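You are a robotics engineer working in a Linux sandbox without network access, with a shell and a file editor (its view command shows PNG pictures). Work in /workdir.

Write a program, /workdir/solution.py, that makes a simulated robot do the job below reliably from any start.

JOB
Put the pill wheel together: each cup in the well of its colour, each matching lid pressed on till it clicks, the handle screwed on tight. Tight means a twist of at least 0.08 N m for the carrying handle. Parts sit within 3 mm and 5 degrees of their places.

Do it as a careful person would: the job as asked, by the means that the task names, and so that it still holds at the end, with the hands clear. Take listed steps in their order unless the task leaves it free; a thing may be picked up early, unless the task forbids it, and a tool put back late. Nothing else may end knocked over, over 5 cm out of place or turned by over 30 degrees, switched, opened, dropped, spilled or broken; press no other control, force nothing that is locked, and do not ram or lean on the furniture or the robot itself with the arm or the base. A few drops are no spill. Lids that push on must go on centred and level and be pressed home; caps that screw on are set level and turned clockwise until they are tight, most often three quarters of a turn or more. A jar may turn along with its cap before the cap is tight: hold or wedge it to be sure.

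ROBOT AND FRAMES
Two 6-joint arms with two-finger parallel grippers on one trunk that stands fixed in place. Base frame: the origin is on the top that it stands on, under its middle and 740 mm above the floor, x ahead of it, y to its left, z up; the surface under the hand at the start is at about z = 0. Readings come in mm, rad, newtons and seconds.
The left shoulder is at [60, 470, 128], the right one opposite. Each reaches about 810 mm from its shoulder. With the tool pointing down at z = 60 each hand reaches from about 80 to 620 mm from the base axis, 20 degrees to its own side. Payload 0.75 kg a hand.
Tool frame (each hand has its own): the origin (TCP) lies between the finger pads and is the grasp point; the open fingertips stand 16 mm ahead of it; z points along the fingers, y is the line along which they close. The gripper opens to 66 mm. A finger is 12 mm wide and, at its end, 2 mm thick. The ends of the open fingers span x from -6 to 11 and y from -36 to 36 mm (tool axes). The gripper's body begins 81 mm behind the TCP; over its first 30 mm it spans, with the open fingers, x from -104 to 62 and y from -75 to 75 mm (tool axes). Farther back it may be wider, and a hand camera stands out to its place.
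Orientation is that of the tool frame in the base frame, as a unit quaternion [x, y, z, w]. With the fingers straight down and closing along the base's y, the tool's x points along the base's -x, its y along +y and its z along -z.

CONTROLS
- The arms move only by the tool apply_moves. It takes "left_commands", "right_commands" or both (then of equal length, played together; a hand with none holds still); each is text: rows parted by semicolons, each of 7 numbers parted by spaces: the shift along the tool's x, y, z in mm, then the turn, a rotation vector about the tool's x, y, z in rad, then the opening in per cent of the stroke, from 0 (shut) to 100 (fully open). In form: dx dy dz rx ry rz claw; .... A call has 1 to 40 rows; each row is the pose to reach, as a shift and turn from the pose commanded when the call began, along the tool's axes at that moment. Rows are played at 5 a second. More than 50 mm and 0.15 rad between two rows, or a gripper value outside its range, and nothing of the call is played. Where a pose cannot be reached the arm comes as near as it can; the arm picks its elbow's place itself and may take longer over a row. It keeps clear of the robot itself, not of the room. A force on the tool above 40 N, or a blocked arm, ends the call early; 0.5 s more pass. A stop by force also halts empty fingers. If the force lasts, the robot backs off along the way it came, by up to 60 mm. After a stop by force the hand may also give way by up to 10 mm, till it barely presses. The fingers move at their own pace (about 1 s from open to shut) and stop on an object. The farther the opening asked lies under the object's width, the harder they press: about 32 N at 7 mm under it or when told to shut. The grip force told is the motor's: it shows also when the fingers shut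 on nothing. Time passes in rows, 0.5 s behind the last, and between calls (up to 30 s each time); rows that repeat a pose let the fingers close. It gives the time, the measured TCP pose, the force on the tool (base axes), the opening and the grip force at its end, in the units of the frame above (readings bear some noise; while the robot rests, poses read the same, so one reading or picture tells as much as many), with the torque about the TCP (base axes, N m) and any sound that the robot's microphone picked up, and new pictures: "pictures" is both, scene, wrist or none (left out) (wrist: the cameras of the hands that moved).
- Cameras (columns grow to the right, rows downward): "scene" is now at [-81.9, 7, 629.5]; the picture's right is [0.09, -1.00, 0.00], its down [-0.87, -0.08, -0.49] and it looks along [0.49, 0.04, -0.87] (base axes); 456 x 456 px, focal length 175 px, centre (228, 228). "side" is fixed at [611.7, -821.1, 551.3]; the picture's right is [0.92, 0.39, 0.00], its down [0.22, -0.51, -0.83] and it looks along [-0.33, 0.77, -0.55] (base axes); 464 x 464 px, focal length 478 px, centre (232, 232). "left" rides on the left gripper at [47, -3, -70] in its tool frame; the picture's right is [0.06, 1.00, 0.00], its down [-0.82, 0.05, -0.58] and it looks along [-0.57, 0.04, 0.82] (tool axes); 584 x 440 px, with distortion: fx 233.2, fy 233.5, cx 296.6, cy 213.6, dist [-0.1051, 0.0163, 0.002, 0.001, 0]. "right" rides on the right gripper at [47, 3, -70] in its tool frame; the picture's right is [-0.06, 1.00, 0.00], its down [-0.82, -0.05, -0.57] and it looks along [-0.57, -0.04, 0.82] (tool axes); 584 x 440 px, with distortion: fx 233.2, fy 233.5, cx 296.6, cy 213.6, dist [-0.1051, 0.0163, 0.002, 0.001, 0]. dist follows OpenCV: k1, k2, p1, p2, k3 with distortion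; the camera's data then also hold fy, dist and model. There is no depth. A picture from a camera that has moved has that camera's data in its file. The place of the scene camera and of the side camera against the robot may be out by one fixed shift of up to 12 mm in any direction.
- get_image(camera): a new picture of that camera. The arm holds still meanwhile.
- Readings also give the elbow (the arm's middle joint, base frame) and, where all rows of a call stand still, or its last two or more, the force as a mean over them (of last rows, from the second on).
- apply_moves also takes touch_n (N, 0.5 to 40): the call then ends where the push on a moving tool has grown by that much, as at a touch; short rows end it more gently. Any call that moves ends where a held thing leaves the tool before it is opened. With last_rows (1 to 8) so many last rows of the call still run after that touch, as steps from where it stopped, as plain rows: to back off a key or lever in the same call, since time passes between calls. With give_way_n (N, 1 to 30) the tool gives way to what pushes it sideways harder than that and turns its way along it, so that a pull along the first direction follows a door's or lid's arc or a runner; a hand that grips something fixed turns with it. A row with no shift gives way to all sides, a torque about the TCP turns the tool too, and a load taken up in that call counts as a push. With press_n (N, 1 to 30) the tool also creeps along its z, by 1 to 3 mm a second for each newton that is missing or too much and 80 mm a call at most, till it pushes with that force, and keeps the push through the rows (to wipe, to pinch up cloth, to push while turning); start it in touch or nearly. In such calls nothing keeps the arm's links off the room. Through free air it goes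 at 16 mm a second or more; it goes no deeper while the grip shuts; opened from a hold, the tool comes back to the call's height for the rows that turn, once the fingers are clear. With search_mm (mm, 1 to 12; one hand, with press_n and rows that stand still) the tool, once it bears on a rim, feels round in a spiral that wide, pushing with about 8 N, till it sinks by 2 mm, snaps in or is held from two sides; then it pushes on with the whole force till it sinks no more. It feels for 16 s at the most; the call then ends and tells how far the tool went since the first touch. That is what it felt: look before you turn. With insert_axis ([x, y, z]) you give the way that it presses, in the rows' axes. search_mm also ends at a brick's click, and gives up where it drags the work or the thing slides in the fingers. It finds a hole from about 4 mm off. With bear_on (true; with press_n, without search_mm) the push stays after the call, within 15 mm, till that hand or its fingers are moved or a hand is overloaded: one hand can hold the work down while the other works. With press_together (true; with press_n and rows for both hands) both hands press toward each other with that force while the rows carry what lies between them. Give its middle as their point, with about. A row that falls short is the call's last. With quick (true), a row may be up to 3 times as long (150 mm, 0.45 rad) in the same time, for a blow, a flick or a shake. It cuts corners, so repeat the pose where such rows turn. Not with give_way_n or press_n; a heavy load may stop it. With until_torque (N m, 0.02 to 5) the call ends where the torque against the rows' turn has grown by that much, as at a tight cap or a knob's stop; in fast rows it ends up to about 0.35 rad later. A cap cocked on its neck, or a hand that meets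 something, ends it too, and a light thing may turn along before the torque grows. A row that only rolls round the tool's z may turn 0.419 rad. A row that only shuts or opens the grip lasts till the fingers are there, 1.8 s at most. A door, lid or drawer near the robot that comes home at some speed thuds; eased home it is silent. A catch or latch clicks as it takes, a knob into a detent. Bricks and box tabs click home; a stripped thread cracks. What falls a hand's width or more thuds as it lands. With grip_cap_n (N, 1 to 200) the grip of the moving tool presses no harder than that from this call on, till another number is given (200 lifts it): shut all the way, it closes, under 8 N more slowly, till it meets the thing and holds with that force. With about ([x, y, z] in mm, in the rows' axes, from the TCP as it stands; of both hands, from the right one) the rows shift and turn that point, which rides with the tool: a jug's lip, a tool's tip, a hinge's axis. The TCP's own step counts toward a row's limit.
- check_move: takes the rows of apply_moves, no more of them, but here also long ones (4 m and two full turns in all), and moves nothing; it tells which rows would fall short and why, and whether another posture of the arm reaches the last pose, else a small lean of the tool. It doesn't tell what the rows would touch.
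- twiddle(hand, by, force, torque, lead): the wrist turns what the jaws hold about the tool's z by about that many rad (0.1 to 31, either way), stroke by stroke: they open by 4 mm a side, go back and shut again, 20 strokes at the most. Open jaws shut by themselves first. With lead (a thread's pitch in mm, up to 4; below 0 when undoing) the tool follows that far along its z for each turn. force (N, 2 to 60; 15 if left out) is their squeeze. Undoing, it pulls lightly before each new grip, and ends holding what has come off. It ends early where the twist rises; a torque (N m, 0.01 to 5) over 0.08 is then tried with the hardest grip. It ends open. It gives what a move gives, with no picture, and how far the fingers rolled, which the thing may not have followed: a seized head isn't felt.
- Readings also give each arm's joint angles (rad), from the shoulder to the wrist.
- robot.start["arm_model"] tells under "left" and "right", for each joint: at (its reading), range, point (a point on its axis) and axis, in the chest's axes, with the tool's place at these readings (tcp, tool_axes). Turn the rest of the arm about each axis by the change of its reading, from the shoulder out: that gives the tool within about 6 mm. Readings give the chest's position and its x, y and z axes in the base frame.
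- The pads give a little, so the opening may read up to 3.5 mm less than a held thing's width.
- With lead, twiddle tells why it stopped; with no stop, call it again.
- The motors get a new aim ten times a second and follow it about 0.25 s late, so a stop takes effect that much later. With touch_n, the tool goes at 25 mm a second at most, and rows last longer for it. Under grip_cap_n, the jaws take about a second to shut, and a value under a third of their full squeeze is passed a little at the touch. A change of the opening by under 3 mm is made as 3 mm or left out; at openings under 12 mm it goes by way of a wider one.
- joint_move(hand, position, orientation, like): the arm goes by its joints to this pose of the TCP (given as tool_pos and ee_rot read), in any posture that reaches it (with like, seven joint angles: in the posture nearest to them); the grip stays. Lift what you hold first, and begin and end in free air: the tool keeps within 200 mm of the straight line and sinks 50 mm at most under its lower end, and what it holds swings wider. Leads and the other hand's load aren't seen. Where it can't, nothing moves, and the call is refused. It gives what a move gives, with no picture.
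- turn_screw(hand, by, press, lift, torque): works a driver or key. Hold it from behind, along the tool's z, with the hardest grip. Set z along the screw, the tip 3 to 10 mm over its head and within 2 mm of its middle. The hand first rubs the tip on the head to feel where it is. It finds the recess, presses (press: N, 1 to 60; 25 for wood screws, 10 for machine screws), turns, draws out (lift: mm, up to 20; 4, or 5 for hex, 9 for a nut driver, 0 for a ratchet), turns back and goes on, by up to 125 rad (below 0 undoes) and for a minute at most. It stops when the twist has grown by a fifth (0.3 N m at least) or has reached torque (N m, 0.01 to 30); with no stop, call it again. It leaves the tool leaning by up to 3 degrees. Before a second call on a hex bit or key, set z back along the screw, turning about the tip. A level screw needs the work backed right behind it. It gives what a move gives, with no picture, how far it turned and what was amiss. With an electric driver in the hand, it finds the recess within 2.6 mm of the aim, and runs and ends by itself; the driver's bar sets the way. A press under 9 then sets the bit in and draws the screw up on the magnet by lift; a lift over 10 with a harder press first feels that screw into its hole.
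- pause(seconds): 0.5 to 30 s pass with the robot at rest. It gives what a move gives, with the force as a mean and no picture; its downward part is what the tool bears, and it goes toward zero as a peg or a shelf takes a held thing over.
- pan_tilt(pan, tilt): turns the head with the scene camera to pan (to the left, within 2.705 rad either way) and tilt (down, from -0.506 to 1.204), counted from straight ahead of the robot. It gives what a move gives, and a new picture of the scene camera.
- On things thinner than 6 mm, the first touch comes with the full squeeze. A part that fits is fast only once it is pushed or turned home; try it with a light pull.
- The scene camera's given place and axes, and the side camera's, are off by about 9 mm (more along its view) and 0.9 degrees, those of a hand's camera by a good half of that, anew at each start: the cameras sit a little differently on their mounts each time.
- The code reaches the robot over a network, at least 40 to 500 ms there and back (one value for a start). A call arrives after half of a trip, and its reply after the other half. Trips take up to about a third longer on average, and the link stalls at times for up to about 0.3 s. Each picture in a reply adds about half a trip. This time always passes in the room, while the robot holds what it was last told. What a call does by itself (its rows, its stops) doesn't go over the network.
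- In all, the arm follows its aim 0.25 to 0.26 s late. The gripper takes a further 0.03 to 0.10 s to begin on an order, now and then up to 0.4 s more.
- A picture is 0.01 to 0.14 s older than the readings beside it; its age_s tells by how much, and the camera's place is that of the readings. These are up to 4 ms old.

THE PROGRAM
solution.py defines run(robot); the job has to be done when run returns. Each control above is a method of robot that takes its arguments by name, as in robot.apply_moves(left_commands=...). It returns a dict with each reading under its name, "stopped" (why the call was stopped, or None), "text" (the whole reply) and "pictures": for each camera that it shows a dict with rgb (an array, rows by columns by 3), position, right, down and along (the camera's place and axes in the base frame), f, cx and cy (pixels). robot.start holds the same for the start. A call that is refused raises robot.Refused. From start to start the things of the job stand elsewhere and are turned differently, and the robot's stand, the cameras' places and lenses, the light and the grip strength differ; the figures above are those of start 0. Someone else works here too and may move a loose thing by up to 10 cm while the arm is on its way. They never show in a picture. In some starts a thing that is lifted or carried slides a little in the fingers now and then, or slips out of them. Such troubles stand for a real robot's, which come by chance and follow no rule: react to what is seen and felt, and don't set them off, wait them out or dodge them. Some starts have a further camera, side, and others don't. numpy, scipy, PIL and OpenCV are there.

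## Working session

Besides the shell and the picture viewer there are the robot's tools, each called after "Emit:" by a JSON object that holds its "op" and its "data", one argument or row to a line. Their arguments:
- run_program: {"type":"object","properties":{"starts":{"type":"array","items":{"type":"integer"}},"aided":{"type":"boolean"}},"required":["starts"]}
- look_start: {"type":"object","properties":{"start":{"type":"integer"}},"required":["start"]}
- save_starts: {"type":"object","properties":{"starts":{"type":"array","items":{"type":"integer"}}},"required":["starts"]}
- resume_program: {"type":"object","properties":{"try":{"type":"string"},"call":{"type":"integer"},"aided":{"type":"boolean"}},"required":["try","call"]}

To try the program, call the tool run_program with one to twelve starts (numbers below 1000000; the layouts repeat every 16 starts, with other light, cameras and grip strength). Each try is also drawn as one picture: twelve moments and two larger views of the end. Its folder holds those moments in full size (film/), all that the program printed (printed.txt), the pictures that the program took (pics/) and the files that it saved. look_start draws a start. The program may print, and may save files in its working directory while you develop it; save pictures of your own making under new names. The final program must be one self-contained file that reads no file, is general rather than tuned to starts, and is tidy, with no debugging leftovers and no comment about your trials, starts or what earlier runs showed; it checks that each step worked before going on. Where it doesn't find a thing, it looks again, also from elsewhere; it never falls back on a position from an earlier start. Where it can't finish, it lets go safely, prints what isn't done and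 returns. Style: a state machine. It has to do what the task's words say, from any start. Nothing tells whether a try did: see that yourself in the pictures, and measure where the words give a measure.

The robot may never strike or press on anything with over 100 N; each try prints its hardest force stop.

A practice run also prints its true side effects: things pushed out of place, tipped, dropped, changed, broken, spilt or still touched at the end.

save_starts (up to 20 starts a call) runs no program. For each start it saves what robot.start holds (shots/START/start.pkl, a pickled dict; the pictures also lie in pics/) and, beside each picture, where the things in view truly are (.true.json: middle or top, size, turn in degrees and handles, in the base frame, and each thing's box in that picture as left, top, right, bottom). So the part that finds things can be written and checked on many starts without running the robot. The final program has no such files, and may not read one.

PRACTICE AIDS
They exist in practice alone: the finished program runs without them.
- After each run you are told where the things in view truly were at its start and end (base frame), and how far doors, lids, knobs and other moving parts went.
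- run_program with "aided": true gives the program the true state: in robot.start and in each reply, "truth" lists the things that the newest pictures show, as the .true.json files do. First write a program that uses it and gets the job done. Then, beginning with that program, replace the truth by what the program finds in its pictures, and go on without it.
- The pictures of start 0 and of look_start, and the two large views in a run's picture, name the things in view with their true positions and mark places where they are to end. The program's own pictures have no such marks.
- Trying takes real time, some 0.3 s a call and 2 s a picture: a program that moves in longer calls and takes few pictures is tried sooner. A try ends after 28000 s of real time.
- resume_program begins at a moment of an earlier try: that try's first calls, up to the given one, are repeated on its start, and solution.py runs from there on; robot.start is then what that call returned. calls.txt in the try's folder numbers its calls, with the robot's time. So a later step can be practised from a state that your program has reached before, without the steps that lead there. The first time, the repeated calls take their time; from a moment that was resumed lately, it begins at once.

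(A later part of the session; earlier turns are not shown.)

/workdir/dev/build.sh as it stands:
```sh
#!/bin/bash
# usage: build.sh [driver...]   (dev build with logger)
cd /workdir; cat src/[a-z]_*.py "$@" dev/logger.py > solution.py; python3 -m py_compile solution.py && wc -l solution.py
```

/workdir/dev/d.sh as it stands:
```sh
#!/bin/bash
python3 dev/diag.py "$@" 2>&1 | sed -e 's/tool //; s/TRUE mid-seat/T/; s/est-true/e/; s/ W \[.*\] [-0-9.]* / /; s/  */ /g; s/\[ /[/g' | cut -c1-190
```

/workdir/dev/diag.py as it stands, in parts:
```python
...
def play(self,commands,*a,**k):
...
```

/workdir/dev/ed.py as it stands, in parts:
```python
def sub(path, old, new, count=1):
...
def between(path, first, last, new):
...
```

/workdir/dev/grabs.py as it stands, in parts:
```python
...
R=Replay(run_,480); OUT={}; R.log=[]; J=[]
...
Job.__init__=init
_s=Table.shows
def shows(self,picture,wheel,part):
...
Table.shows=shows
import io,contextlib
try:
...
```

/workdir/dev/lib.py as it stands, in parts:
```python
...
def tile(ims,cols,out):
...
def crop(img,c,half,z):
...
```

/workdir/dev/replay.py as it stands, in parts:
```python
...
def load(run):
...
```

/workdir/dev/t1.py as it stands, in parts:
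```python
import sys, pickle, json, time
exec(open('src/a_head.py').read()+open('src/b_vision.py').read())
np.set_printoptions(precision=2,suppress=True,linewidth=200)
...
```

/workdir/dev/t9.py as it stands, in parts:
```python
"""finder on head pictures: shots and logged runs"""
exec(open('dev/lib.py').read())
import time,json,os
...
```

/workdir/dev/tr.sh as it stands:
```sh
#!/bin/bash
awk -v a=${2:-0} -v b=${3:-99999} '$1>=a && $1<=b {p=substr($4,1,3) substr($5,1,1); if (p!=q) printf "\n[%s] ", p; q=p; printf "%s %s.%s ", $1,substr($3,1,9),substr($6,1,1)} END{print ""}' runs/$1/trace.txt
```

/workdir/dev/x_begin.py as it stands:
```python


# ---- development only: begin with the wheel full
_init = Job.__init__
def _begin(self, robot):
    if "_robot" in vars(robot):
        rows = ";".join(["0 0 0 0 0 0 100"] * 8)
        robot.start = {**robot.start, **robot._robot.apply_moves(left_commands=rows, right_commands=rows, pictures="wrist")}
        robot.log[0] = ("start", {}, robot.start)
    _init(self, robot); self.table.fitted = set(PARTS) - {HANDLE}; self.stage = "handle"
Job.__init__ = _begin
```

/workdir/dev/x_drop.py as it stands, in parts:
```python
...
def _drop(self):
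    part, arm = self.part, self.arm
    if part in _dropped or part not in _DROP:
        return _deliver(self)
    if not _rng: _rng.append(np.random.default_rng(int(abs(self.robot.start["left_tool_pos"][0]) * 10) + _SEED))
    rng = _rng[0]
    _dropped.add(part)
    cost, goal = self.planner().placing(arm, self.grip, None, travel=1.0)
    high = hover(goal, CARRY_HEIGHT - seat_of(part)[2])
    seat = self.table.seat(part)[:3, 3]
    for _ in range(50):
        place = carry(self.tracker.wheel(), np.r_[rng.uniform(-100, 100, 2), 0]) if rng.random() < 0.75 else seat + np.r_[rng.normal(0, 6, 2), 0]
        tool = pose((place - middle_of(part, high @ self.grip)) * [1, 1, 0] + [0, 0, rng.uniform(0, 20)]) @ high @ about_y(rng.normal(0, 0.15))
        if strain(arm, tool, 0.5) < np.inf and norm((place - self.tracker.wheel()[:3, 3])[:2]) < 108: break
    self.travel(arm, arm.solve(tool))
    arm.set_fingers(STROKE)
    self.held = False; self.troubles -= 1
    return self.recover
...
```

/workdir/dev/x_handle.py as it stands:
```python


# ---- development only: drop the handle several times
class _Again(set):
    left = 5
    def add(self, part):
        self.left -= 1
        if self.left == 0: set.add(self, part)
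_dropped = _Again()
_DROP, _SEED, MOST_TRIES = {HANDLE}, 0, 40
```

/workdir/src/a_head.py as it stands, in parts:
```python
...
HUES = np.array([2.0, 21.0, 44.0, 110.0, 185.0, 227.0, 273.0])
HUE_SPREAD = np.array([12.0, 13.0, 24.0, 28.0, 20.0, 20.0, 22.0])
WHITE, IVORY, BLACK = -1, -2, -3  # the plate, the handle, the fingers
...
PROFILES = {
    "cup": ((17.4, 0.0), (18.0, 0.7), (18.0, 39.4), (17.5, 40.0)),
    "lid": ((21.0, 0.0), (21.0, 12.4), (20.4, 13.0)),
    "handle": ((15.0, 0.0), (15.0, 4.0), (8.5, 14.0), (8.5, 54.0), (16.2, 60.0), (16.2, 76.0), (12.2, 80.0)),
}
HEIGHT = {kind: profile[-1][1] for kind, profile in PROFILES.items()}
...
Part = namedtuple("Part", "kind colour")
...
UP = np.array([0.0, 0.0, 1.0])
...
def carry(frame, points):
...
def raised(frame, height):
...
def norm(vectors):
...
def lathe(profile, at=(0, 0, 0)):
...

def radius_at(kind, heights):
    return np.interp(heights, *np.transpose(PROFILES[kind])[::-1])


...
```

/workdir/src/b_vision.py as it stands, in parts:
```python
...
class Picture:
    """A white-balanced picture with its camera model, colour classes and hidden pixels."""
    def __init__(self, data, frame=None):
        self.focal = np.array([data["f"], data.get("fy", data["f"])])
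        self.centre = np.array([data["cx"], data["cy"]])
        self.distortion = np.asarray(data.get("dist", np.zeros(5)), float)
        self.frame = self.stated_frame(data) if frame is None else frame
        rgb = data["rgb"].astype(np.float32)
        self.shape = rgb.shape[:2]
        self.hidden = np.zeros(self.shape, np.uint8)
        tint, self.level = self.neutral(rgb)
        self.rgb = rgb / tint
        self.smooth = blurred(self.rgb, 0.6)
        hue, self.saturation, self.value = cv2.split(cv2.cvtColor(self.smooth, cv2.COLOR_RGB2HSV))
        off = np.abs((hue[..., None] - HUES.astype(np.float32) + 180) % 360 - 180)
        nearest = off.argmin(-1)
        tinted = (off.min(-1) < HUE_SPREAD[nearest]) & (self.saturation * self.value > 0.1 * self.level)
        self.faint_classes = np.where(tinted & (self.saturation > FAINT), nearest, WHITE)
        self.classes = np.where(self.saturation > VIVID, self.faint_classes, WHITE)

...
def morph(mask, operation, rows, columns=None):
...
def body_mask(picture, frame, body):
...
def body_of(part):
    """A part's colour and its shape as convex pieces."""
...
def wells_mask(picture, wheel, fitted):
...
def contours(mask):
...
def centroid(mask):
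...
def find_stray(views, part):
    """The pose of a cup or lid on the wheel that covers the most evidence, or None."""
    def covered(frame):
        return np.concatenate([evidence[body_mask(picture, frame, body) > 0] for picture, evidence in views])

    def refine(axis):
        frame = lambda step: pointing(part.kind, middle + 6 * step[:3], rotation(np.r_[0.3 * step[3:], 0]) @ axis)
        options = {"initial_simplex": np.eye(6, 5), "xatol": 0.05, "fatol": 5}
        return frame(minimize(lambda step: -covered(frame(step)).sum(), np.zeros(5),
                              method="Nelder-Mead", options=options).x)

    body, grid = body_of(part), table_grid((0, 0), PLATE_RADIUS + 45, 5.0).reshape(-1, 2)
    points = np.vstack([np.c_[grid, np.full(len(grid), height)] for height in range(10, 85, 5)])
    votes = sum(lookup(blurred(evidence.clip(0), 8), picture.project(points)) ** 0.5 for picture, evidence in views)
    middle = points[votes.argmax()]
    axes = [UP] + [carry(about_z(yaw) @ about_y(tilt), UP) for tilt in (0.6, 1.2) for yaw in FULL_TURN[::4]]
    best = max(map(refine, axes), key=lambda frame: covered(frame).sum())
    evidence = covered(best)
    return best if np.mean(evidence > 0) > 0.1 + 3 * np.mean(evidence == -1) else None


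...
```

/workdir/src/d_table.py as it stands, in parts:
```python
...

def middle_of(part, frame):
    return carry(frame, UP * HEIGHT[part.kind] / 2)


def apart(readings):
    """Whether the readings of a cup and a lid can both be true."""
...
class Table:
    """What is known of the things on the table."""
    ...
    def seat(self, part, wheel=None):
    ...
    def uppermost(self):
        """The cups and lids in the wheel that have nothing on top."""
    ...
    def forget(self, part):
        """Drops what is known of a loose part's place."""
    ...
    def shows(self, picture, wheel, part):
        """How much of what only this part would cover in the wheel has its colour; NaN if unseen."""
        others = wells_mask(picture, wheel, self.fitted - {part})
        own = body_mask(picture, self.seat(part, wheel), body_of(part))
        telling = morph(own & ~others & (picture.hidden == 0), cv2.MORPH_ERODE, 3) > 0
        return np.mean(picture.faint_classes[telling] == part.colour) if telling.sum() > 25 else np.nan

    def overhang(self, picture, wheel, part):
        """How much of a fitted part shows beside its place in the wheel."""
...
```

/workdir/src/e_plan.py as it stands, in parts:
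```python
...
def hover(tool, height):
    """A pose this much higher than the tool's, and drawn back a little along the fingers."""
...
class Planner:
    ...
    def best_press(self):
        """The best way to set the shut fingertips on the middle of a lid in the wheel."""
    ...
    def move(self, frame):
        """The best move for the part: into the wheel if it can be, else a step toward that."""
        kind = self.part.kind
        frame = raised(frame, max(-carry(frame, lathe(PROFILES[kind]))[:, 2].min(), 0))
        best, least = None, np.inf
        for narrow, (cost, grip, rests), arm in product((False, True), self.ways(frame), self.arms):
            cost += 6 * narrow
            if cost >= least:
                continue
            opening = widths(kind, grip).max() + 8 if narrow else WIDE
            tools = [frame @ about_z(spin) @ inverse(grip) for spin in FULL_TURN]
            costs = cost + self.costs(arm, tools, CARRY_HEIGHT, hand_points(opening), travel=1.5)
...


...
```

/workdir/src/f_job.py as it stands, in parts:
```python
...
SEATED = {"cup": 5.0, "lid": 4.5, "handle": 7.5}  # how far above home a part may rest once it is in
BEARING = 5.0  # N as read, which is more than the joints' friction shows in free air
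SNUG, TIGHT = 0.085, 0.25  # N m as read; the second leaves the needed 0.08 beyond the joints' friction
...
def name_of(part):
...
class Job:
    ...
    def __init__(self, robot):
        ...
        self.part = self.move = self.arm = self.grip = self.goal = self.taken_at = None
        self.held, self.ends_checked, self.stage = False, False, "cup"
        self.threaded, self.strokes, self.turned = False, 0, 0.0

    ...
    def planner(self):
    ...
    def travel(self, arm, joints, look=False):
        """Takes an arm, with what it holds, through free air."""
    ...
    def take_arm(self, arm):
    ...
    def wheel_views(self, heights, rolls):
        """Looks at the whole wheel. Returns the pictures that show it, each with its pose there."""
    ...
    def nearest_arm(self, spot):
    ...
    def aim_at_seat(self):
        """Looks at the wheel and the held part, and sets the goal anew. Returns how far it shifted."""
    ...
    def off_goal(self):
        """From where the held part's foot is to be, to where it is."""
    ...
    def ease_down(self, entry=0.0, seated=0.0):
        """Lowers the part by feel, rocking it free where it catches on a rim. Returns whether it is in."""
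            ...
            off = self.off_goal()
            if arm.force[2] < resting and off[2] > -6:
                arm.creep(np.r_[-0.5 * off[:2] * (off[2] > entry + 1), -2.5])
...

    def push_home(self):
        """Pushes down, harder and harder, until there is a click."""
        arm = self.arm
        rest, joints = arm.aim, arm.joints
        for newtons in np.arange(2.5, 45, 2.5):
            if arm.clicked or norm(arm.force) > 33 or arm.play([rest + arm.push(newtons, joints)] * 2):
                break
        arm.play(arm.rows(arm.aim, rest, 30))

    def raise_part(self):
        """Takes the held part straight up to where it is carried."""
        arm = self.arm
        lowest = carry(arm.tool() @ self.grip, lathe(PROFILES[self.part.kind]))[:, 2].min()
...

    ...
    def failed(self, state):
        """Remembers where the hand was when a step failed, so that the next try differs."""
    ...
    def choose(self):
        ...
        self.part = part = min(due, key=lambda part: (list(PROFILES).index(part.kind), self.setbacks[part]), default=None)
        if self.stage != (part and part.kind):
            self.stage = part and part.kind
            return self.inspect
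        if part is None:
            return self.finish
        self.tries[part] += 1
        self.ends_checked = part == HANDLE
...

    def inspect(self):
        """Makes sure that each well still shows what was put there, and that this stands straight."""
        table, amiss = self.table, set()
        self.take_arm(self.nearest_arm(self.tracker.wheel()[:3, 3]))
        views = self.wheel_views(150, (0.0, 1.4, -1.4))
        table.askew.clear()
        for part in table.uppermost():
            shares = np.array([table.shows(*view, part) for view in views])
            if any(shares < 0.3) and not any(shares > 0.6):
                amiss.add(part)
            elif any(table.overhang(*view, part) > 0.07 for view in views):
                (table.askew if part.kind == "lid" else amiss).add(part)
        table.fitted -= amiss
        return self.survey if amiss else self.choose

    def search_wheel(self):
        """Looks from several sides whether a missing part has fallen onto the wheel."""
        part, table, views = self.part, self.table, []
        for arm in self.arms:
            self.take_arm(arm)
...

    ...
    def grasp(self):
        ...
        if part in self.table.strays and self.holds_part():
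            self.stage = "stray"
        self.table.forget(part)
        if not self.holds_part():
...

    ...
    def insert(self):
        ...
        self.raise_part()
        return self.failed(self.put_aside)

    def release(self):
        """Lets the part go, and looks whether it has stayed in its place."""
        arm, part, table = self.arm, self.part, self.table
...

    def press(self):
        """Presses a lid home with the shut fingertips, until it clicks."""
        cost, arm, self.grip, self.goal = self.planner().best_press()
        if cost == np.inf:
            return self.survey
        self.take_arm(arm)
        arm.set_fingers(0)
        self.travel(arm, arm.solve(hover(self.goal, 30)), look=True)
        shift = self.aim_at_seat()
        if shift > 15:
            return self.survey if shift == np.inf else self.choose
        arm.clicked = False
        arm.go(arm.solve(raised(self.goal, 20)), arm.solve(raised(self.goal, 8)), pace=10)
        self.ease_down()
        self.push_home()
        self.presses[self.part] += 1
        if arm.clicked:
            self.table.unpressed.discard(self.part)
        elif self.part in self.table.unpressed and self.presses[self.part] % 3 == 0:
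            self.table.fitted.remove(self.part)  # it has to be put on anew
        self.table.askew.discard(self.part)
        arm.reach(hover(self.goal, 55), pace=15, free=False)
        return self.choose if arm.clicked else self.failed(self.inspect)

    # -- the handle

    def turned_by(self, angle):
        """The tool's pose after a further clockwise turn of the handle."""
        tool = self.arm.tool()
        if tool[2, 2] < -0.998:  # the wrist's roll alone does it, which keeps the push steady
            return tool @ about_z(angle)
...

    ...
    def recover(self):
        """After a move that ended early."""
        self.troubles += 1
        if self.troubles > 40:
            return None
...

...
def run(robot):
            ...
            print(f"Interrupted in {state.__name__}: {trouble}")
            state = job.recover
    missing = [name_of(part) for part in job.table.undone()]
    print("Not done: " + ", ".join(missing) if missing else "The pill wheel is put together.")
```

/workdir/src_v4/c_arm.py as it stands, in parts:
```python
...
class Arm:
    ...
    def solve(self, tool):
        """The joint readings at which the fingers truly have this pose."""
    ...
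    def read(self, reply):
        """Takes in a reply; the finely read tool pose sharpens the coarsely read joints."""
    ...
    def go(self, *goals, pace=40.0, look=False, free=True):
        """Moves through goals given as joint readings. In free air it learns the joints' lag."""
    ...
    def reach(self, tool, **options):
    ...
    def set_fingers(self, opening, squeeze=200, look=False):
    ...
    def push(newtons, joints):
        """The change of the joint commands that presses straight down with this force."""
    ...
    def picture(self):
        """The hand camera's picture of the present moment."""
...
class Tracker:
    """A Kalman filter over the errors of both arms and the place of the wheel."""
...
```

```bash
cd /workdir && python3 - <<'EOF'
s=open('dev/grabs.py').read()
a=s.index("_s=Table.shows"); b=s.index("import io")
s=s[:a]+'''_s=Tracker.see_wheel
def see(self,arm,picture,*a,**k):
    fit=_s(self,arm,picture,*a,**k); j=J[0]; t=getattr(j,'table',j)
    if fit is not None and not j.held and t.fitted and arm.name in (R.L[R.i][2].get('pictures') or {}):
        OUT[R.i]=dict(data=R.L[R.i][2]['pictures'][arm.name],frame=picture.frame,wheel=fit.frame,hidden=np.packbits(picture.hidden>0),fitted=[tuple(p) for p in t.fitted])
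    return fit
Tracker.see_wheel=see
'''+s[b:]
open('dev/grabs.py','w').write(s)
EOF
ls runs | grep -E '^(01[6-9]|02[0-8]|033)' | while read r; do ls runs/$r/log*.pkl >/dev/null 2>&1 && echo $r; done > /tmp/list; wc -l /tmp/list; OMP_NUM_THREADS=1 xargs -P2 -n1 python3 dev/grabs.py < /tmp/list 2>&1 | tail -5
```

```text
8 /tmp/list
018_start3 1; 018_start4 1; 028_start52 55; 028_start51 68; 033_start68 35; 033_start69 32; 033_start70 44; 033_start79 37; 
```

```bash
cd /workdir && ls runs/024_start47 runs/032_start208 | head -30; ls runs/032_start208/pics | head -5; ls runs/032_start208/pics | wc -l; for r in runs/*; do n=$(ls $r/pics 2>/dev/null | wc -l); echo -n "$(basename $r):$n "; done; cat runs/032_start208/pics/$(ls runs/032_start208/pics | grep json | tail -1)
```

```text
runs/024_start47:
calls.txt
film.png
printed.txt
solution.py
trace.txt

runs/032_start208:
calls.txt
film
film.png
pics
printed.txt
solution.py
000_left.json
000_left.png
000_right.json
000_right.png
000_scene.json
310
002_start0:0 003_start0:0 003_start3:0 004_start15:0 004_start2:0 005_start0:0 006_start0:0 007_start3:0 008_start0:0 009_start0:0 010_start0:0 011_start0:0 012_start0:0 013_start0:0 014_start0:0 014_start1:0 014_start2:0 014_start3:0 014_start4:0 014_start5:0 014_start6:0 014_start7:0 015_start10:0 015_start11:0 015_start12:0 015_start13:0 015_start14:0 015_start15:0 015_start8:0 015_start9:0 016_start0:0 017_start1:0 017_start2:0 017_start3:0 017_start4:0 017_start5:0 017_start6:0 018_start3:0 018_start4:0 019_start39:0 019_start40:0 019_start41:0 019_start42:0 019_start43:0 019_start44:0 019_start45:0 019_start46:0 019_start47:0 019_start48:0 022_start0:0 023_start39:0 023_start44:0 023_start47:0 023_start48:0 024_start47:0 024_start50:0 025_start15:0 026_start47:0 026_start50:0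 027_start47:0 027_start63:0 028_start51:692 028_start52:826 029_start51:1028 029_start52:1218 029_start53:996 029_start54:952 030_start63:0 031_start63:384 032_start208:310 032_start209:308 032_start210:310 032_start211:312 033_start68:612 033_start69:398 033_start70:838 033_start79:662 034_start70:256 {"position": [334.2, -50.5, 218.3], "right": [-0.6459, -0.7245, -0.2407], "down": [-0.7059, 0.4467, 0.5496], "along": [-0.2907, 0.5249, -0.8], "f": 233.2, "cx": 296.6, "cy": 213.6, "fy": 233.5, "dist": [-0.1051, 0.0163, 0.002, 0.001, 0], "model": "radial", "age_s": 0.121}
```

```bash
cd /workdir && python3 dev/grabs.py 034_start70; cat dev/t9.py; cat > dev/t16.py <<'EOF'
exec(open('dev/lib.py').read())
src=open('src/b_vision.py').read()
def variant(fade,spread):
    global HUE_SPREAD
    HUE_SPREAD[2]=spread
    s=src.replace("self.rgb = rgb / tint","self.rgb = rgb / tint ** ((255 - rgb) / (255 - self.level * tint)).clip(0, 1)") if fade else src
    exec(s,globals())
for fade,sp in ((0,24),(0,33),(1,24),(1,30)):
    variant(fade,sp); print('fade',fade,sp)
    for f in sorted(glob.glob('/tmp/shows/0[23]*.pkl')):
        rows={}
        for c,d in list(pickle.load(open(f,'rb')).items())[::2]:
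            if '034' in f and c>62: break
            p=Picture({**d['data'],'rgb':cv2.imdecode(d['data']['rgb'],1)},d['frame']); p.hidden=np.unpackbits(d['hidden']).reshape(p.shape)
            t=Table(None); t.fitted={Part(*x) for x in d['fitted']}
            for q in t.uppermost():
                s=t.shows(p,d['wheel'],q)
                if s==s: rows.setdefault(name_of(q),[]).append(s)
        print('  ',f[-15:-4],{k:'%.2f %d/%d'%(min(v),sum(np.array(v)<0.6),len(v)) for k,v in rows.items() if min(v)<0.6})
EOF
python3 dev/t16.py
```

```text
034_start70 53; """finder on head pictures: shots and logged runs"""
exec(open('dev/lib.py').read())
import time,json,os
sys.path.insert(0,'dev'); from replay import *
NAME={'cup':'pill cup','lid':'pill cup lid','handle':'carrying handle'}
class TT:
    def wheel(s): return s.W
def cases():
    for s in list(range(100,140))+list(range(16)):
        st=pickle.load(open(f'shots/{s}/start.pkl','rb'))
        yield str(s),st['pictures']['scene'],json.load(open(f'shots/{s}/pics/000_scene.true.json'))['things'],True
    for r in sorted(glob.glob('runs/019_*'))+sorted(glob.glob('runs/02*')):
        r=r[5:]
        if not os.path.exists(f'runs/{r}/log.pkl'): continue
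        L=load(r); c=[x for x in L if x[0]=='pan_tilt']
        if len(c)>2 and 'truth' in c[2][2]: c=full(c[2][2]); yield r,c['pictures']['scene'],c['truth'],False
def evaluate(name,data,things,arms):
    p=Picture(data); tw=[t for t in things if t['name']=='pill wheel']
    W,sc=find_wheel(p,(300,0),300,set())
    tw=np.array(tw[0]['centre'],float); sh=pose(np.r_[tw[:2]-W[:2,3],0]); p.frame=sh@p.frame
    T=TT(); T.W=sh@W; tb=Table(T); tb.sheets=find_sheets(p,T.W); tb.note(p); out=[]
    for kind in NAME:
        tr=[t for t in things if t['name']==NAME[kind]]; ps=[q for q in PARTS if q.kind==kind]
        if len(tr)!=len(ps): out.append(f'({kind} truth {len(tr)})'); 
        for k,q in enumerate(ps):
            if q not in tb.loose: out.append('-'+name_of(q).replace(' ','_')); continue
            cs=np.array([t['centre'] for t in ([tr[k]] if len(tr)==len(ps) else tr)],float).reshape(-1,3)
            e=norm((cs-middle_of(q,tb.loose[q]))[:,:2]).min() if len(cs) else 999
            if e>30: out.append('!%s:%d'%(name_of(q).replace(' ','_'),e))
    return p,tb,out,'w%.2f sh%d'%(np.median(sc),norm(sh[:3,3]))
if __name__=='__main__':
    n=0
    for name,data,things,arms in cases():
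        if len(sys.argv)>1 and name not in sys.argv[1:]: continue
        p,tb,out,w=evaluate(name,data,things,arms); n+=sum(o[0]!='(' for o in out)
        if out: print(name,'L%d'%p.level,w,' '.join(out))
    print('bad',n)
fade 0 24
   028_start51 {'green cup': '0.40 1/28'}
   028_start52 {'red cup': '0.26 8/25', 'orange cup': '0.25 1/26'}
   033_start68 {}
   033_start69 {}
   033_start70 {'yellow lid': '0.26 1/12', 'teal lid': '0.44 4/12'}
   033_start79 {}
   034_start70 {'yellow lid': '0.03 4/11', 'teal lid': '0.02 5/11'}
fade 0 33
   028_start51 {'green cup': '0.40 1/28'}
   028_start52 {'red cup': '0.26 8/25', 'orange cup': '0.25 1/26'}
   033_start68 {}
   033_start69 {}
   033_start70 {'teal lid': '0.44 4/12'}
   033_start79 {}
   034_start70 {'teal lid': '0.02 5/11'}
fade 1 24
   028_start51 {'green cup': '0.40 1/28'}
   028_start52 {'red cup': '0.26 8/25', 'orange cup': '0.25 1/26'}
   033_start68 {}
   033_start69 {}
   033_start70 {'teal lid': '0.41 4/12'}
   033_start79 {}
   034_start70 {'teal lid': '0.02 5/11'}
fade 1 30
   028_start51 {'green cup': '0.40 1/28'}
   028_start52 {'red cup': '0.26 8/25', 'orange cup': '0.25 1/26'}
   033_start68 {}
   033_start69 {}
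   033_start70 {'teal lid': '0.41 4/12'}
   033_start79 {}
   034_start70 {'teal lid': '0.02 5/11'}
```

```bash
cd /workdir && cat > /tmp/q.py <<'EOF'
exec(open('dev/lib.py').read())
ims=[]
for r in ('028_start52','028_start51','033_start70'):
    for c,d in list(pickle.load(open(f'/tmp/shows/{r}.pkl','rb')).items())[::2]:
        p=Picture({**d['data'],'rgb':cv2.imdecode(d['data']['rgb'],1)},d['frame']); p.hidden=np.unpackbits(d['hidden']).reshape(p.shape)
        t=Table(None); t.fitted={Part(*x) for x in d['fitted']}
        for q in t.uppermost():
            s=t.shows(p,d['wheel'],q)
            if s<0.5:
                wheel=d['wheel']; others = wells_mask(p, wheel, t.fitted - {q}); own = body_mask(p, t.seat(q, wheel), body_of(q))
                m = morph(own & ~others & (p.hidden == 0), cv2.MORPH_ERODE, 3)
                hsv=cv2.cvtColor(p.smooth,cv2.COLOR_RGB2HSV)
                print(r[-2:],c,name_of(q),'%.2f'%s,m.sum(),np.median(hsv[m>0],axis=0)*[1,100,1],round(p.level),dict(Counter(p.faint_classes[m>0].tolist())))
                im=p.rgb.clip(0,255).astype(np.uint8).copy(); cv2.drawContours(im,contours(m),-1,(255,0,255),1); ims.append(crop(im,centroid(m),50,2))
tile(ims,8,'/tmp/a.png')
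EOF
python3 /tmp/q.py
```

```text
52 172 red cup 0.49 47 [11.5 58.9 61.3] 122 {1: 24, 0: 23}
52 179 red cup 0.31 140 [14.1 65.6 71.5] 128 {0: 44, 1: 96}
52 186 red cup 0.35 48 [12.3 61.6 64.7] 128 {1: 31, 0: 17}
52 193 red cup 0.26 98 [13.4 70.9 64.8] 123 {1: 73, 0: 25}
52 200 red cup 0.45 159 [11.9 61.1 74.2] 131 {0: 72, 1: 87}
52 219 red cup 0.32 127 [13.2 67.  71.9] 131 {0: 41, 1: 86}
52 246 red cup 0.48 355 [12.1 64.9 94.3] 138 {0: 170, 1: 185}
52 251 red cup 0.39 3800 [25.  68.6 33.9] 133 {0: 1467, -1: 405, 2: 483, 1: 1401, 3: 44}
52 251 orange cup 0.25 353 [112.7  49.7  59.5] 133 {3: 262, 1: 90, 0: 1}
51 248 green cup 0.40 2729 [222.2  55.7  84.3] 125 {3: 1084, 5: 1458, 4: 43, -1: 144}
70 433 teal lid 0.47 582 [186.2  18.8 249.4] 190 {4: 273, -1: 280, 5: 29}
70 445 teal lid 0.46 573 [182.8  17.7 242.9] 191 {4: 264, 5: 30, -1: 279}
70 457 teal lid 0.44 581 [146.2  14.1 208.6] 181 {4: 255, 5: 28, -1: 298}
70 466 yellow lid 0.26 572 [ 70.6  33.7 246.6] 179 {2: 149, -1: 423}
70 469 teal lid 0.45 601 [184.   17.9 239.9] 195 {4: 272, 5: 33, -1: 296}
```

View /tmp/a.png

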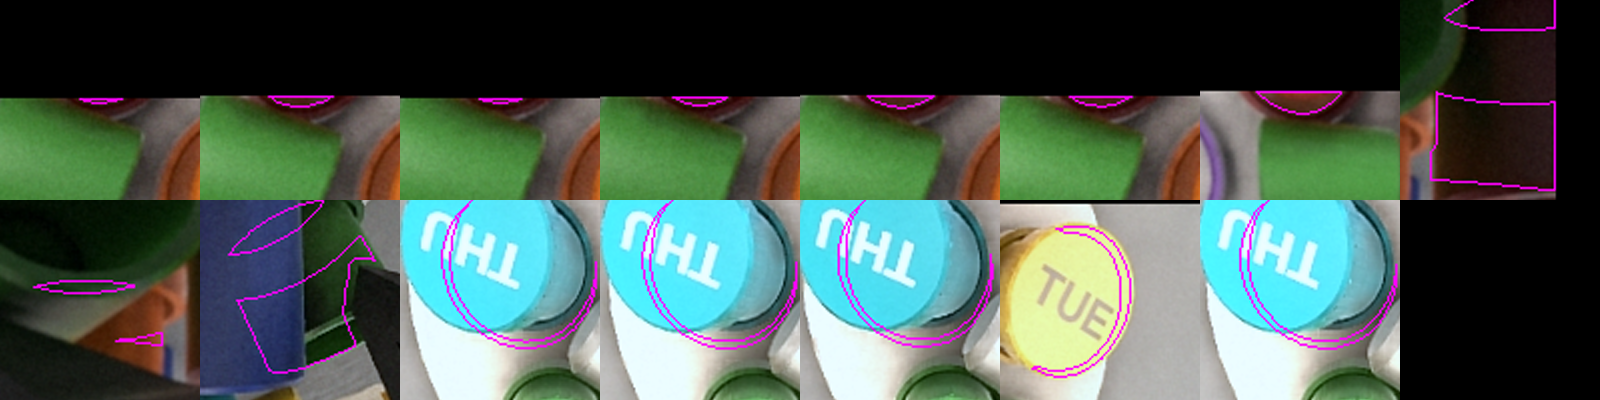

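```bash
cd /workdir && python3 dev/t9.py | tail -8; python3 - <<'EOF'
import sys; sys.path.insert(0,'dev')
from ed import *
sub('a_head.py','13.0, 24.0, 28.0','13.0, 33.0, 28.0')
sub('b_vision.py','''        off = np.abs((hue[..., None] - HUES.astype(np.float32) + 180) % 360 - 180)
        nearest = off.argmin(-1)
        tinted = (off.min(-1) < HUE_SPREAD[nearest]) & (self.saturation * self.value > 0.1 * self.level)
''','''        self.off_hue = np.abs((hue[..., None] - HUES.astype(np.float32) + 180) % 360 - 180)
        nearest = self.off_hue.argmin(-1)
        tinted = (self.off_hue.min(-1) < HUE_SPREAD[nearest]) & (self.saturation * self.value > 0.1 * self.level)
''')
sub('d_table.py','''        return np.mean(picture.faint_classes[telling] == part.colour) if telling.sum() > 25 else np.nan
''','''        coloured = (picture.off_hue[..., part.colour] < 40) & (picture.saturation > 0.17)
        return np.mean(coloured[telling]) if telling.sum() > 25 else np.nan
''')
between('f_job.py','    def inspect(','    def search_wheel','''    def inspect(self):
        """Looks whether each well still shows what was put there, and whether that stands straight.

        A doubtful cup is sought and fitted anew; a doubtful lid is pressed, which settles it.
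        """
        table = self.table
        self.take_arm(self.nearest_arm(self.tracker.wheel()[:3, 3]))
        views, doubtful = self.wheel_views(150, (0.0, 1.4, -1.4)), set()
        for part in table.uppermost():
            shares = np.array([table.shows(*view, part) for view in views])
            missing = any(shares < 0.3) and not any(shares > 0.6)
            if missing or any(table.overhang(*view, part) > 0.07 for view in views):
                doubtful.add(part)
        table.askew = {part for part in doubtful if part.kind == "lid"}
        table.fitted -= doubtful - table.askew
        self.uninspected.clear()
        return self.survey if doubtful else self.choose

''')
sub('f_job.py','''        if self.stage != (part and part.kind):
            self.stage = part and part.kind
            return self.inspect
        if part is None:
            return self.finish
''','''        if self.uninspected - {part and part.kind}:
            return self.inspect
        if part is None:
            return self.finish
        self.uninspected.add(part.kind)
''')
sub('f_job.py','''            self.stage = "stray"
''','''            self.uninspected.add("stray")
''')
sub('f_job.py','''        self.held, self.ends_checked, self.stage = False, False, "cup"
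''','''        self.held, self.ends_checked = False, False
        self.uninspected = set()  # the kinds of work done since the wheel was last inspected
''')
between('f_job.py','    def press(','    # -- the handle','''    def press(self):
        """Presses a lid home with the shut fingertips, until it clicks."""
        part, table = self.part, self.table
        cost, arm, self.grip, self.goal = self.planner().best_press()
        if cost == np.inf:
            return self.survey
        self.take_arm(arm)
        arm.set_fingers(0)
        self.travel(arm, arm.solve(hover(self.goal, 30)), look=True)
        shift = self.aim_at_seat()
        if shift > 15:
            return self.survey if shift == np.inf else self.choose
        arm.clicked = False
        arm.go(arm.solve(raised(self.goal, 20)), arm.solve(raised(self.goal, 8)), pace=10)
        self.ease_down()
        self.push_home()
        self.presses[part] += 1
        if self.off_goal()[2] < -NOTHING_THERE:
            table.fitted.remove(part)
        elif arm.clicked:
            table.unpressed.discard(part)
        elif part not in table.unpressed:  # it had clicked before, and was only to be straightened
            self.tries[part] += 3
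        elif self.presses[part] % 3 == 0:  # it won't click, and has to be put on anew
            table.fitted.remove(part)
        table.askew.discard(part)
        arm.reach(hover(self.goal, 55), pace=15, free=False)
        return self.choose if arm.clicked else self.failed(self.inspect)

''')
sub('f_job.py','''            if arm.clicked or norm(arm.force) > 33 or arm.play([rest + arm.push(newtons, joints)] * 2):
                break
''','''            enough = arm.clicked or norm(arm.force) > 33 or self.off_goal()[2] < -2 * NOTHING_THERE
            if enough or arm.play([rest + arm.push(newtons, joints)] * 2):
                break
''')
sub('f_job.py','''off[2] > -6:''','''off[2] > -NOTHING_THERE:''')
sub('f_job.py','''BEARING = 5.0''','''NOTHING_THERE = 6.0  # how far below home a hand feels for what should bear it
BEARING = 5.0''')
sub('b_vision.py','''    return best if np.mean(evidence > 0) > 0.1 + 3 * np.mean(evidence == -1) else None
''','''    convincing = np.sum(evidence > 0) > 0.1 * len(evidence) + 3 * np.sum(evidence == -1)
    return best if convincing and norm(middle_of(part, best) - middle) < 35 else None
''')
sub('d_table.py','''def middle_of(part, frame):
    return carry(frame, UP * HEIGHT[part.kind] / 2)


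''','')
sub('a_head.py','''def radius_at(''','''def middle_of(part, frame):
    return carry(frame, UP * HEIGHT[part.kind] / 2)


def radius_at(''')
sub('e_plan.py','''max(-carry(frame, lathe(PROFILES[kind]))[:, 2].min(), 0))''','''np.clip(-carry(frame, lathe(PROFILES[kind]))[:, 2].min(), 0, 12))''')
EOF
python3 dev/t9.py | tail -8
```

```text
112 L141 w0.41 sh32 -purple_cup
123 L113 w0.65 sh5 -blue_lid
128 L121 w0.50 sh6 -red_lid
7 L123 w0.73 sh29 -handle
15 L155 w0.51 sh21 -purple_cup
bad 5
112 L141 w0.41 sh32 -purple_cup
123 L113 w0.65 sh5 -blue_lid
128 L121 w0.50 sh6 -red_lid
7 L123 w0.73 sh29 -handle
15 L155 w0.51 sh21 -purple_cup
bad 5
```

```bash
cd /workdir && python3 - <<'EOF'
import sys; sys.path.insert(0,'dev')
from ed import *
between('f_job.py','    def push_home(','    def raise_part','''    def push_home(self):
        """Pushes down, harder and harder, until it clicks. Returns whether anything bore the push."""
        arm, borne = self.arm, True
        rest, joints = arm.aim, arm.joints
        for newtons in np.arange(2.5, 45, 2.5):
            borne = self.off_goal()[2] > -2 * FEELING_DEPTH
            if arm.clicked or norm(arm.force) > 33 or not borne or arm.play([rest + arm.push(newtons, joints)] * 2):
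                break
        arm.play(arm.rows(arm.aim, rest, 30))
        return borne

''')
sub('f_job.py','''        self.push_home()
        self.presses[part] += 1
        if self.off_goal()[2] < -NOTHING_THERE:
            table.fitted.remove(part)
        elif arm.clicked:
            table.unpressed.discard(part)
        elif part not in table.unpressed:  # it had clicked before, and was only to be straightened
            self.tries[part] += 3
        elif self.presses[part] % 3 == 0:  # it won't click, and has to be put on anew
''','''        borne = self.push_home()
        self.presses[part] += 1
        if arm.clicked:
            table.unpressed.discard(part)
        elif borne and part not in table.unpressed:  # it was only to be straightened
            self.tries[part] += 3
        elif not borne or self.presses[part] % 3 == 0:  # it has to be put on anew
''')
sub('f_job.py','NOTHING_THERE','FEELING_DEPTH',0)
sub('f_job.py','''        self.troubles += 1
''','')
sub('f_job.py','''            state = job.recover
''','''            job.troubles += 5 if "force" in str(trouble) else 1
            state = job.recover
''')
sub('f_job.py','''        """After a move that ended early."""''','''        """After a move that ended early. Too much trouble winds the job up, and more ends it."""''')
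sub('f_job.py','''            return self.failed(self.put_aside)
        return self.failed(self.back_off)
''','''            return self.failed(self.put_aside)
        self.table.forget(self.part)
        return self.failed(self.back_off)
''')
EOF
sed -i 's/; self.stage = "handle"//' dev/x_begin.py; sed -i 's/; self.troubles -= 1//' dev/x_drop.py; grep -n "stage" src/*.py
dev/build.sh dev/x_drop.py dev/x_handle.py dev/x_begin.py
```

```text
2144 solution.py
```

Emit:
{"op": "resume_program", "data": {
  "try": "033_start70",
  "call": 428,
  "aided": true
}}

```text
start 70: the program ran to its end; ended at 5352 s after 1023 calls; force stops 0; side effects: none; picture: runs/035_start70/film.png
truly, at the start (base frame, mm): pill wheel middle [266.0, 94.0, 11.0], turned 174.0 degrees; pill cup middle [426.0, 146.0, 20.0], turned 108.0 degrees; pill cup middle [199.0, 552.0, 20.0], turned -21.0 degrees; pill cup middle [351.0, 314.0, 20.0], turned 161.0 degrees; pill cup middle [104.0, 231.0, 20.0], turned -25.0 degrees; pill cup middle [545.0, 349.0, 20.0], turned -88.0 degrees; pill cup middle [423.0, 249.0, 20.0], turned 44.0 degrees; pill cup middle [174.0, 372.0, 20.0], turned -134.0 degrees; pill cup lid middle [249.0, -205.0, 7.0], turned 31.0 degrees; pill cup lid middle [132.0, -233.0, 7.0], turned 112.0 degrees; pill cup lid middle [339.0, -277.0, 7.0], turned 61.0 degrees; pill cup lid middle [456.0, -42.0, 7.0], turned 12.0 degrees; pill cup lid middle [370.0, -142.0, 7.0], turned -76.0 degrees; pill cup lid middle [460.0, 45.0, 7.0], turned 147.0 degrees; pill cup lid middle [239.0, -132.0, 7.0], turned -37.0 degrees; carrying handle middle [456.0, -173.0, 16.0], turned 94.0 degrees
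truly, at the end (base frame, mm): 
18 handle stray z 24 tilt 86 true 89 err [ 0. -4.  0.]
66 yellow cup no stray
95 yellow cup no stray
122 yellow cup no stray
148 yellow cup no stray
173 yellow cup no stray
196 yellow cup no stray
225 yellow cup no stray
252 yellow cup no stray
274 yellow cup no stray
301 yellow cup no stray
326 yellow cup no stray
355 yellow cup no stray
383 yellow cup no stray
408 yellow cup no stray
434 yellow cup no stray
457 yellow cup no stray
483 yellow cup no stray
504 yellow cup no stray
530 yellow cup no stray
557 yellow cup no stray
622 yellow cup no stray
642 yellow cup no stray
668 yellow cup no stray
692 yellow cup no stray
736 yellow cup no stray
762 yellow cup no stray
791 yellow cup no stray
Not done: yellow cup, yellow lid, handle
calls 1023 cpu 534 {'prepare': 1, 'calibrate': 1, 'survey': 71, 'search_wheel': 29, 'approach': 91, 'grasp': 25, 'lift': 6, 'carry_to_spot': 4, 'set_down': 4, 'inspect': 6, 'press': 2, 'search_table': 27, 'check_ends': 22, 'back_off': 21, 'deliver': 2, 'recover': 2, 'finish': 1}
```

```bash
cd /workdir && dev/tr.sh 035_start70 0 100;  dev/tr.sh 035_start70 790 1030 | cut -c1-1500;  python3 dev/show.py 035_start70 /tmp/a.png 3 1 19 21 23 24 25 26 36 37 80
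```

```text
[NonN] 1 prepare. 3 calibrate. 
[Nonr] 12 survey. 
[hanr] 13 search_wh. 18 approach. 
[hanl] 20 grasp. 24 lift. 25 carry_to_. 26 set_down. 35 inspect. 38 survey. 
[yell] 40 press.l 53 inspect.l 56 survey.l 
[yelc] 58 approach.l 59 survey.r 61 search_wh.r 66 search_ta.r 77 approach.r 79 check_end.l 79 approach.l 81 grasp.r 83 back_off.r 85 survey.r 87 approach.r 88 survey.r 90 search_wh.r 95 search_ta.r 

[yelc] 791 search_ta.r 801 approach.r 806 approach.l 810 approach.l 
[teal] 814 inspect.l 817 survey.l 819 press.l 838 inspect.l 
[hanl] 841 approach. 843 grasp. 847 lift. 848 carry_to_. 849 set_down. 857 approach. 858 grasp. 862 lift. 863 deliver. 866 recover. 866 back_off. 867 survey. 869 search_wh. 
[hanr] 874 approach. 
[hanl] 876 grasp. 880 lift. 881 carry_to_. 883 set_down. 891 inspect. 894 approach. 895 grasp. 899 lift. 900 deliver. 902 recover. 902 back_off. 903 survey. 905 approach. 906 survey. 908 approach. 909 survey. 911 approach. 912 survey. 914 approach. 915 survey. 917 approach. 918 survey. 920 approach. 921 survey. 923 approach. 924 survey. 926 approach. 927 survey. 929 approach. 930 survey. 932 approach. 933 survey. 935 approach. 936 grasp. 938 back_off. 940 survey. 942 approach. 943 grasp. 945 back_off. 947 survey. 949 approach. 950 survey. 952 approach. 953 survey. 955 approach. 956 survey. 958 approach. 959 survey. 961 approach. 962 survey. 964 approach. 965 survey. 967 approach. 968 survey. 970 approach. 972 survey. 974 approach. 975 survey. 977 approach. 978 survey. 980 approach. 981 survey. 983 approach. 984 survey. 986 approach. 987 survey. 989 approach. 990 survey. 992 approach. 993 survey. 995 approach. 996 survey. 998 approach. 999 survey. 1001 approach. 1002 survey. 1004 approach. 1005 survey. 1007 approach. 1008 survey. 1010 approach.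 1011 survey. 1013 approach. 1014 survey. 1016 approach. 1017 survey. 
[Nonl] 1019 inspect. 1022 finish. 
```

View /tmp/a.png

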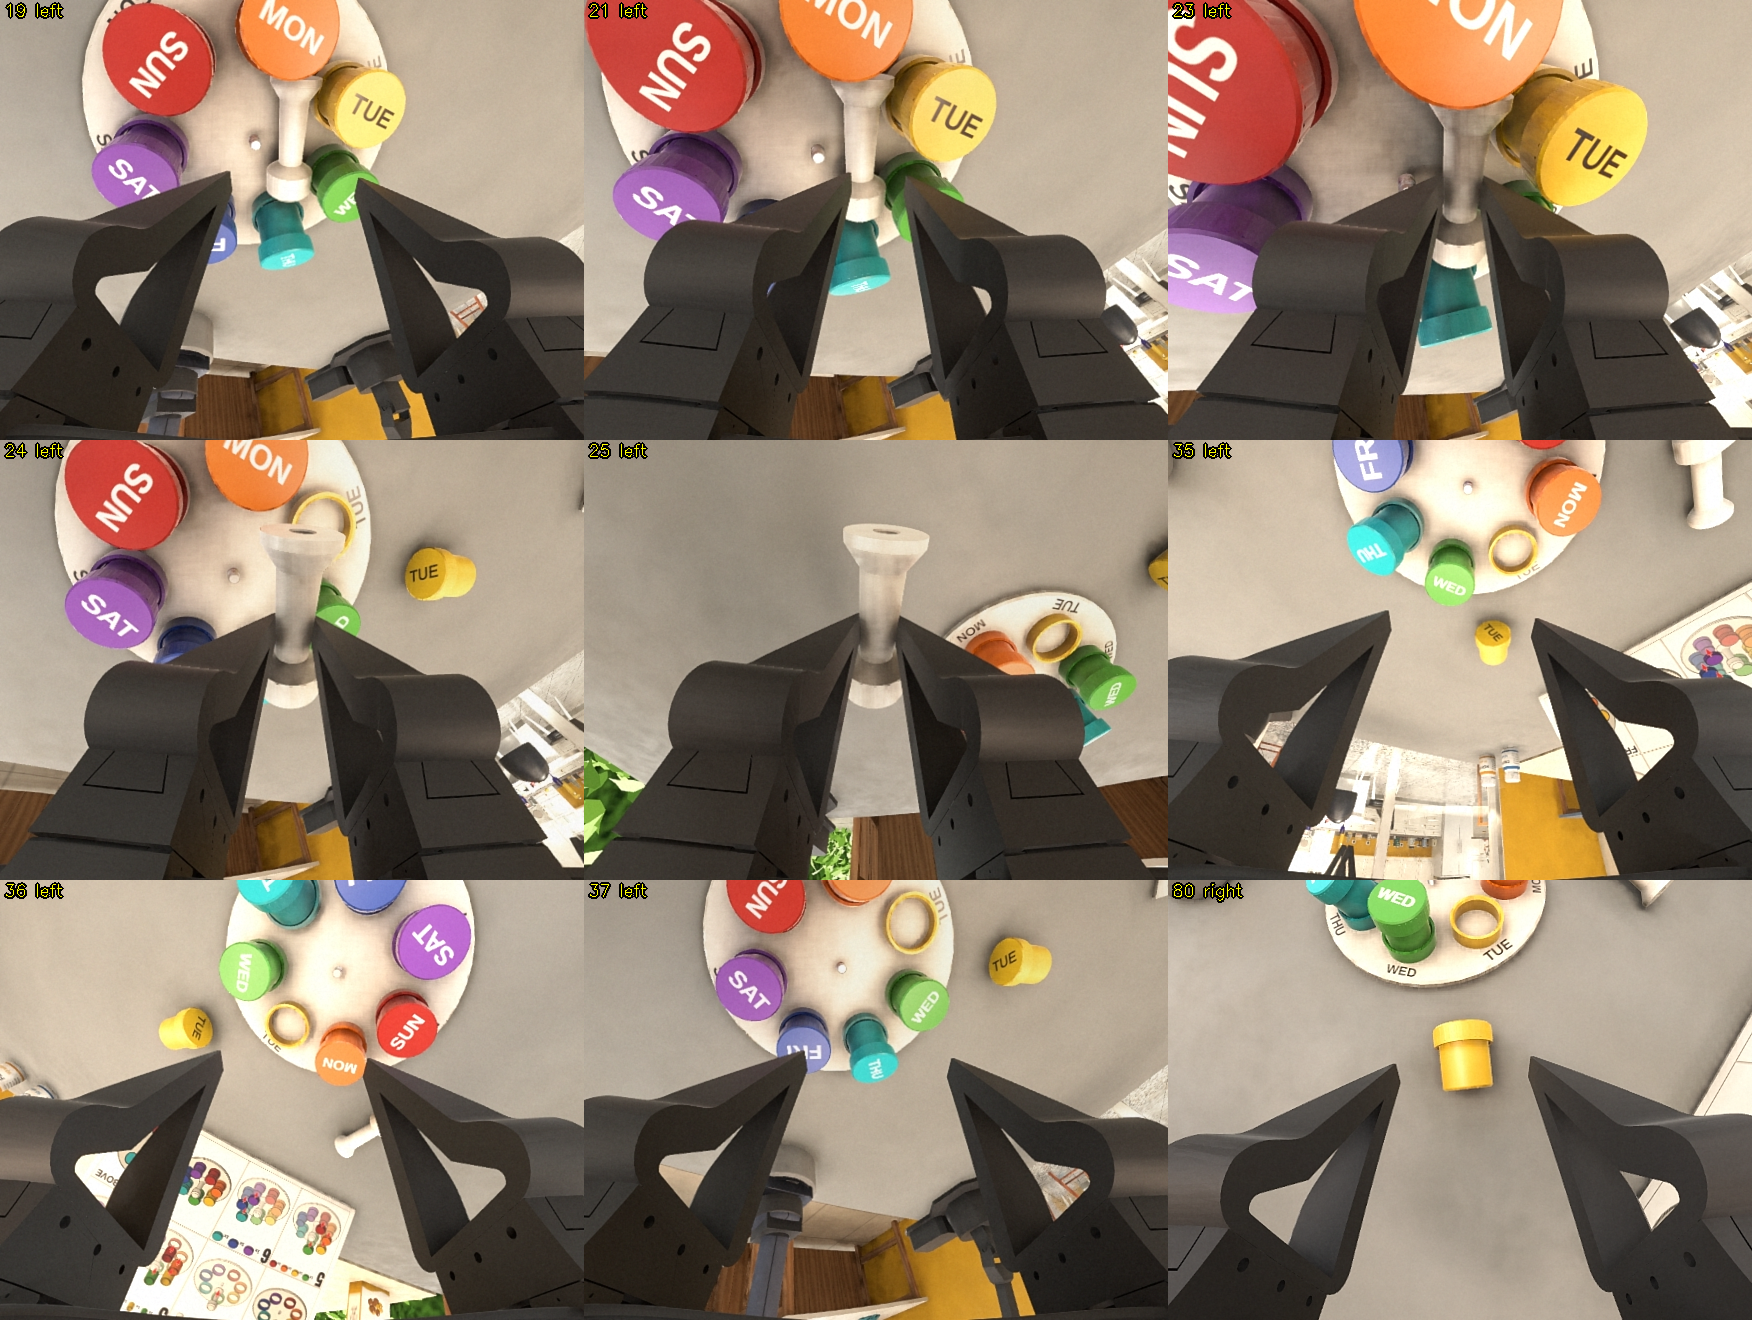

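```bash
cd /workdir && python3 dev/show.py 035_start70 /tmp/a.png 3 1 904 905 908 911 936 937; dev/d.sh 035_start70 904 915 | cut -c1-130 | tail -32
```

```text
 fit part r14 sup 0.54 n 20 step [-14.8 -3.0 0.4] [-0.0 -0.3 -0.0]
== survey handle
915 l n20 [358.3 471.5 255.7] F [3.7 -0.7 2.0] op 58.1 
0 handle stray z 24 tilt 86 true 89 err [0.0 -4.0 0.0]
0 yellow cup no stray
0 yellow cup no stray
0 yellow cup no stray
0 yellow cup no stray
0 yellow cup no stray
0 yellow cup no stray
0 yellow cup no stray
0 yellow cup no stray
0 yellow cup no stray
0 yellow cup no stray
0 yellow cup no stray
0 yellow cup no stray
0 yellow cup no stray
0 yellow cup no stray
0 yellow cup no stray
0 yellow cup no stray
0 yellow cup no stray
0 yellow cup no stray
0 yellow cup no stray
0 yellow cup no stray
0 yellow cup no stray
0 yellow cup no stray
0 yellow cup no stray
0 yellow cup no stray
0 yellow cup no stray
0 yellow cup no stray
0 yellow cup no stray
End('end')
```

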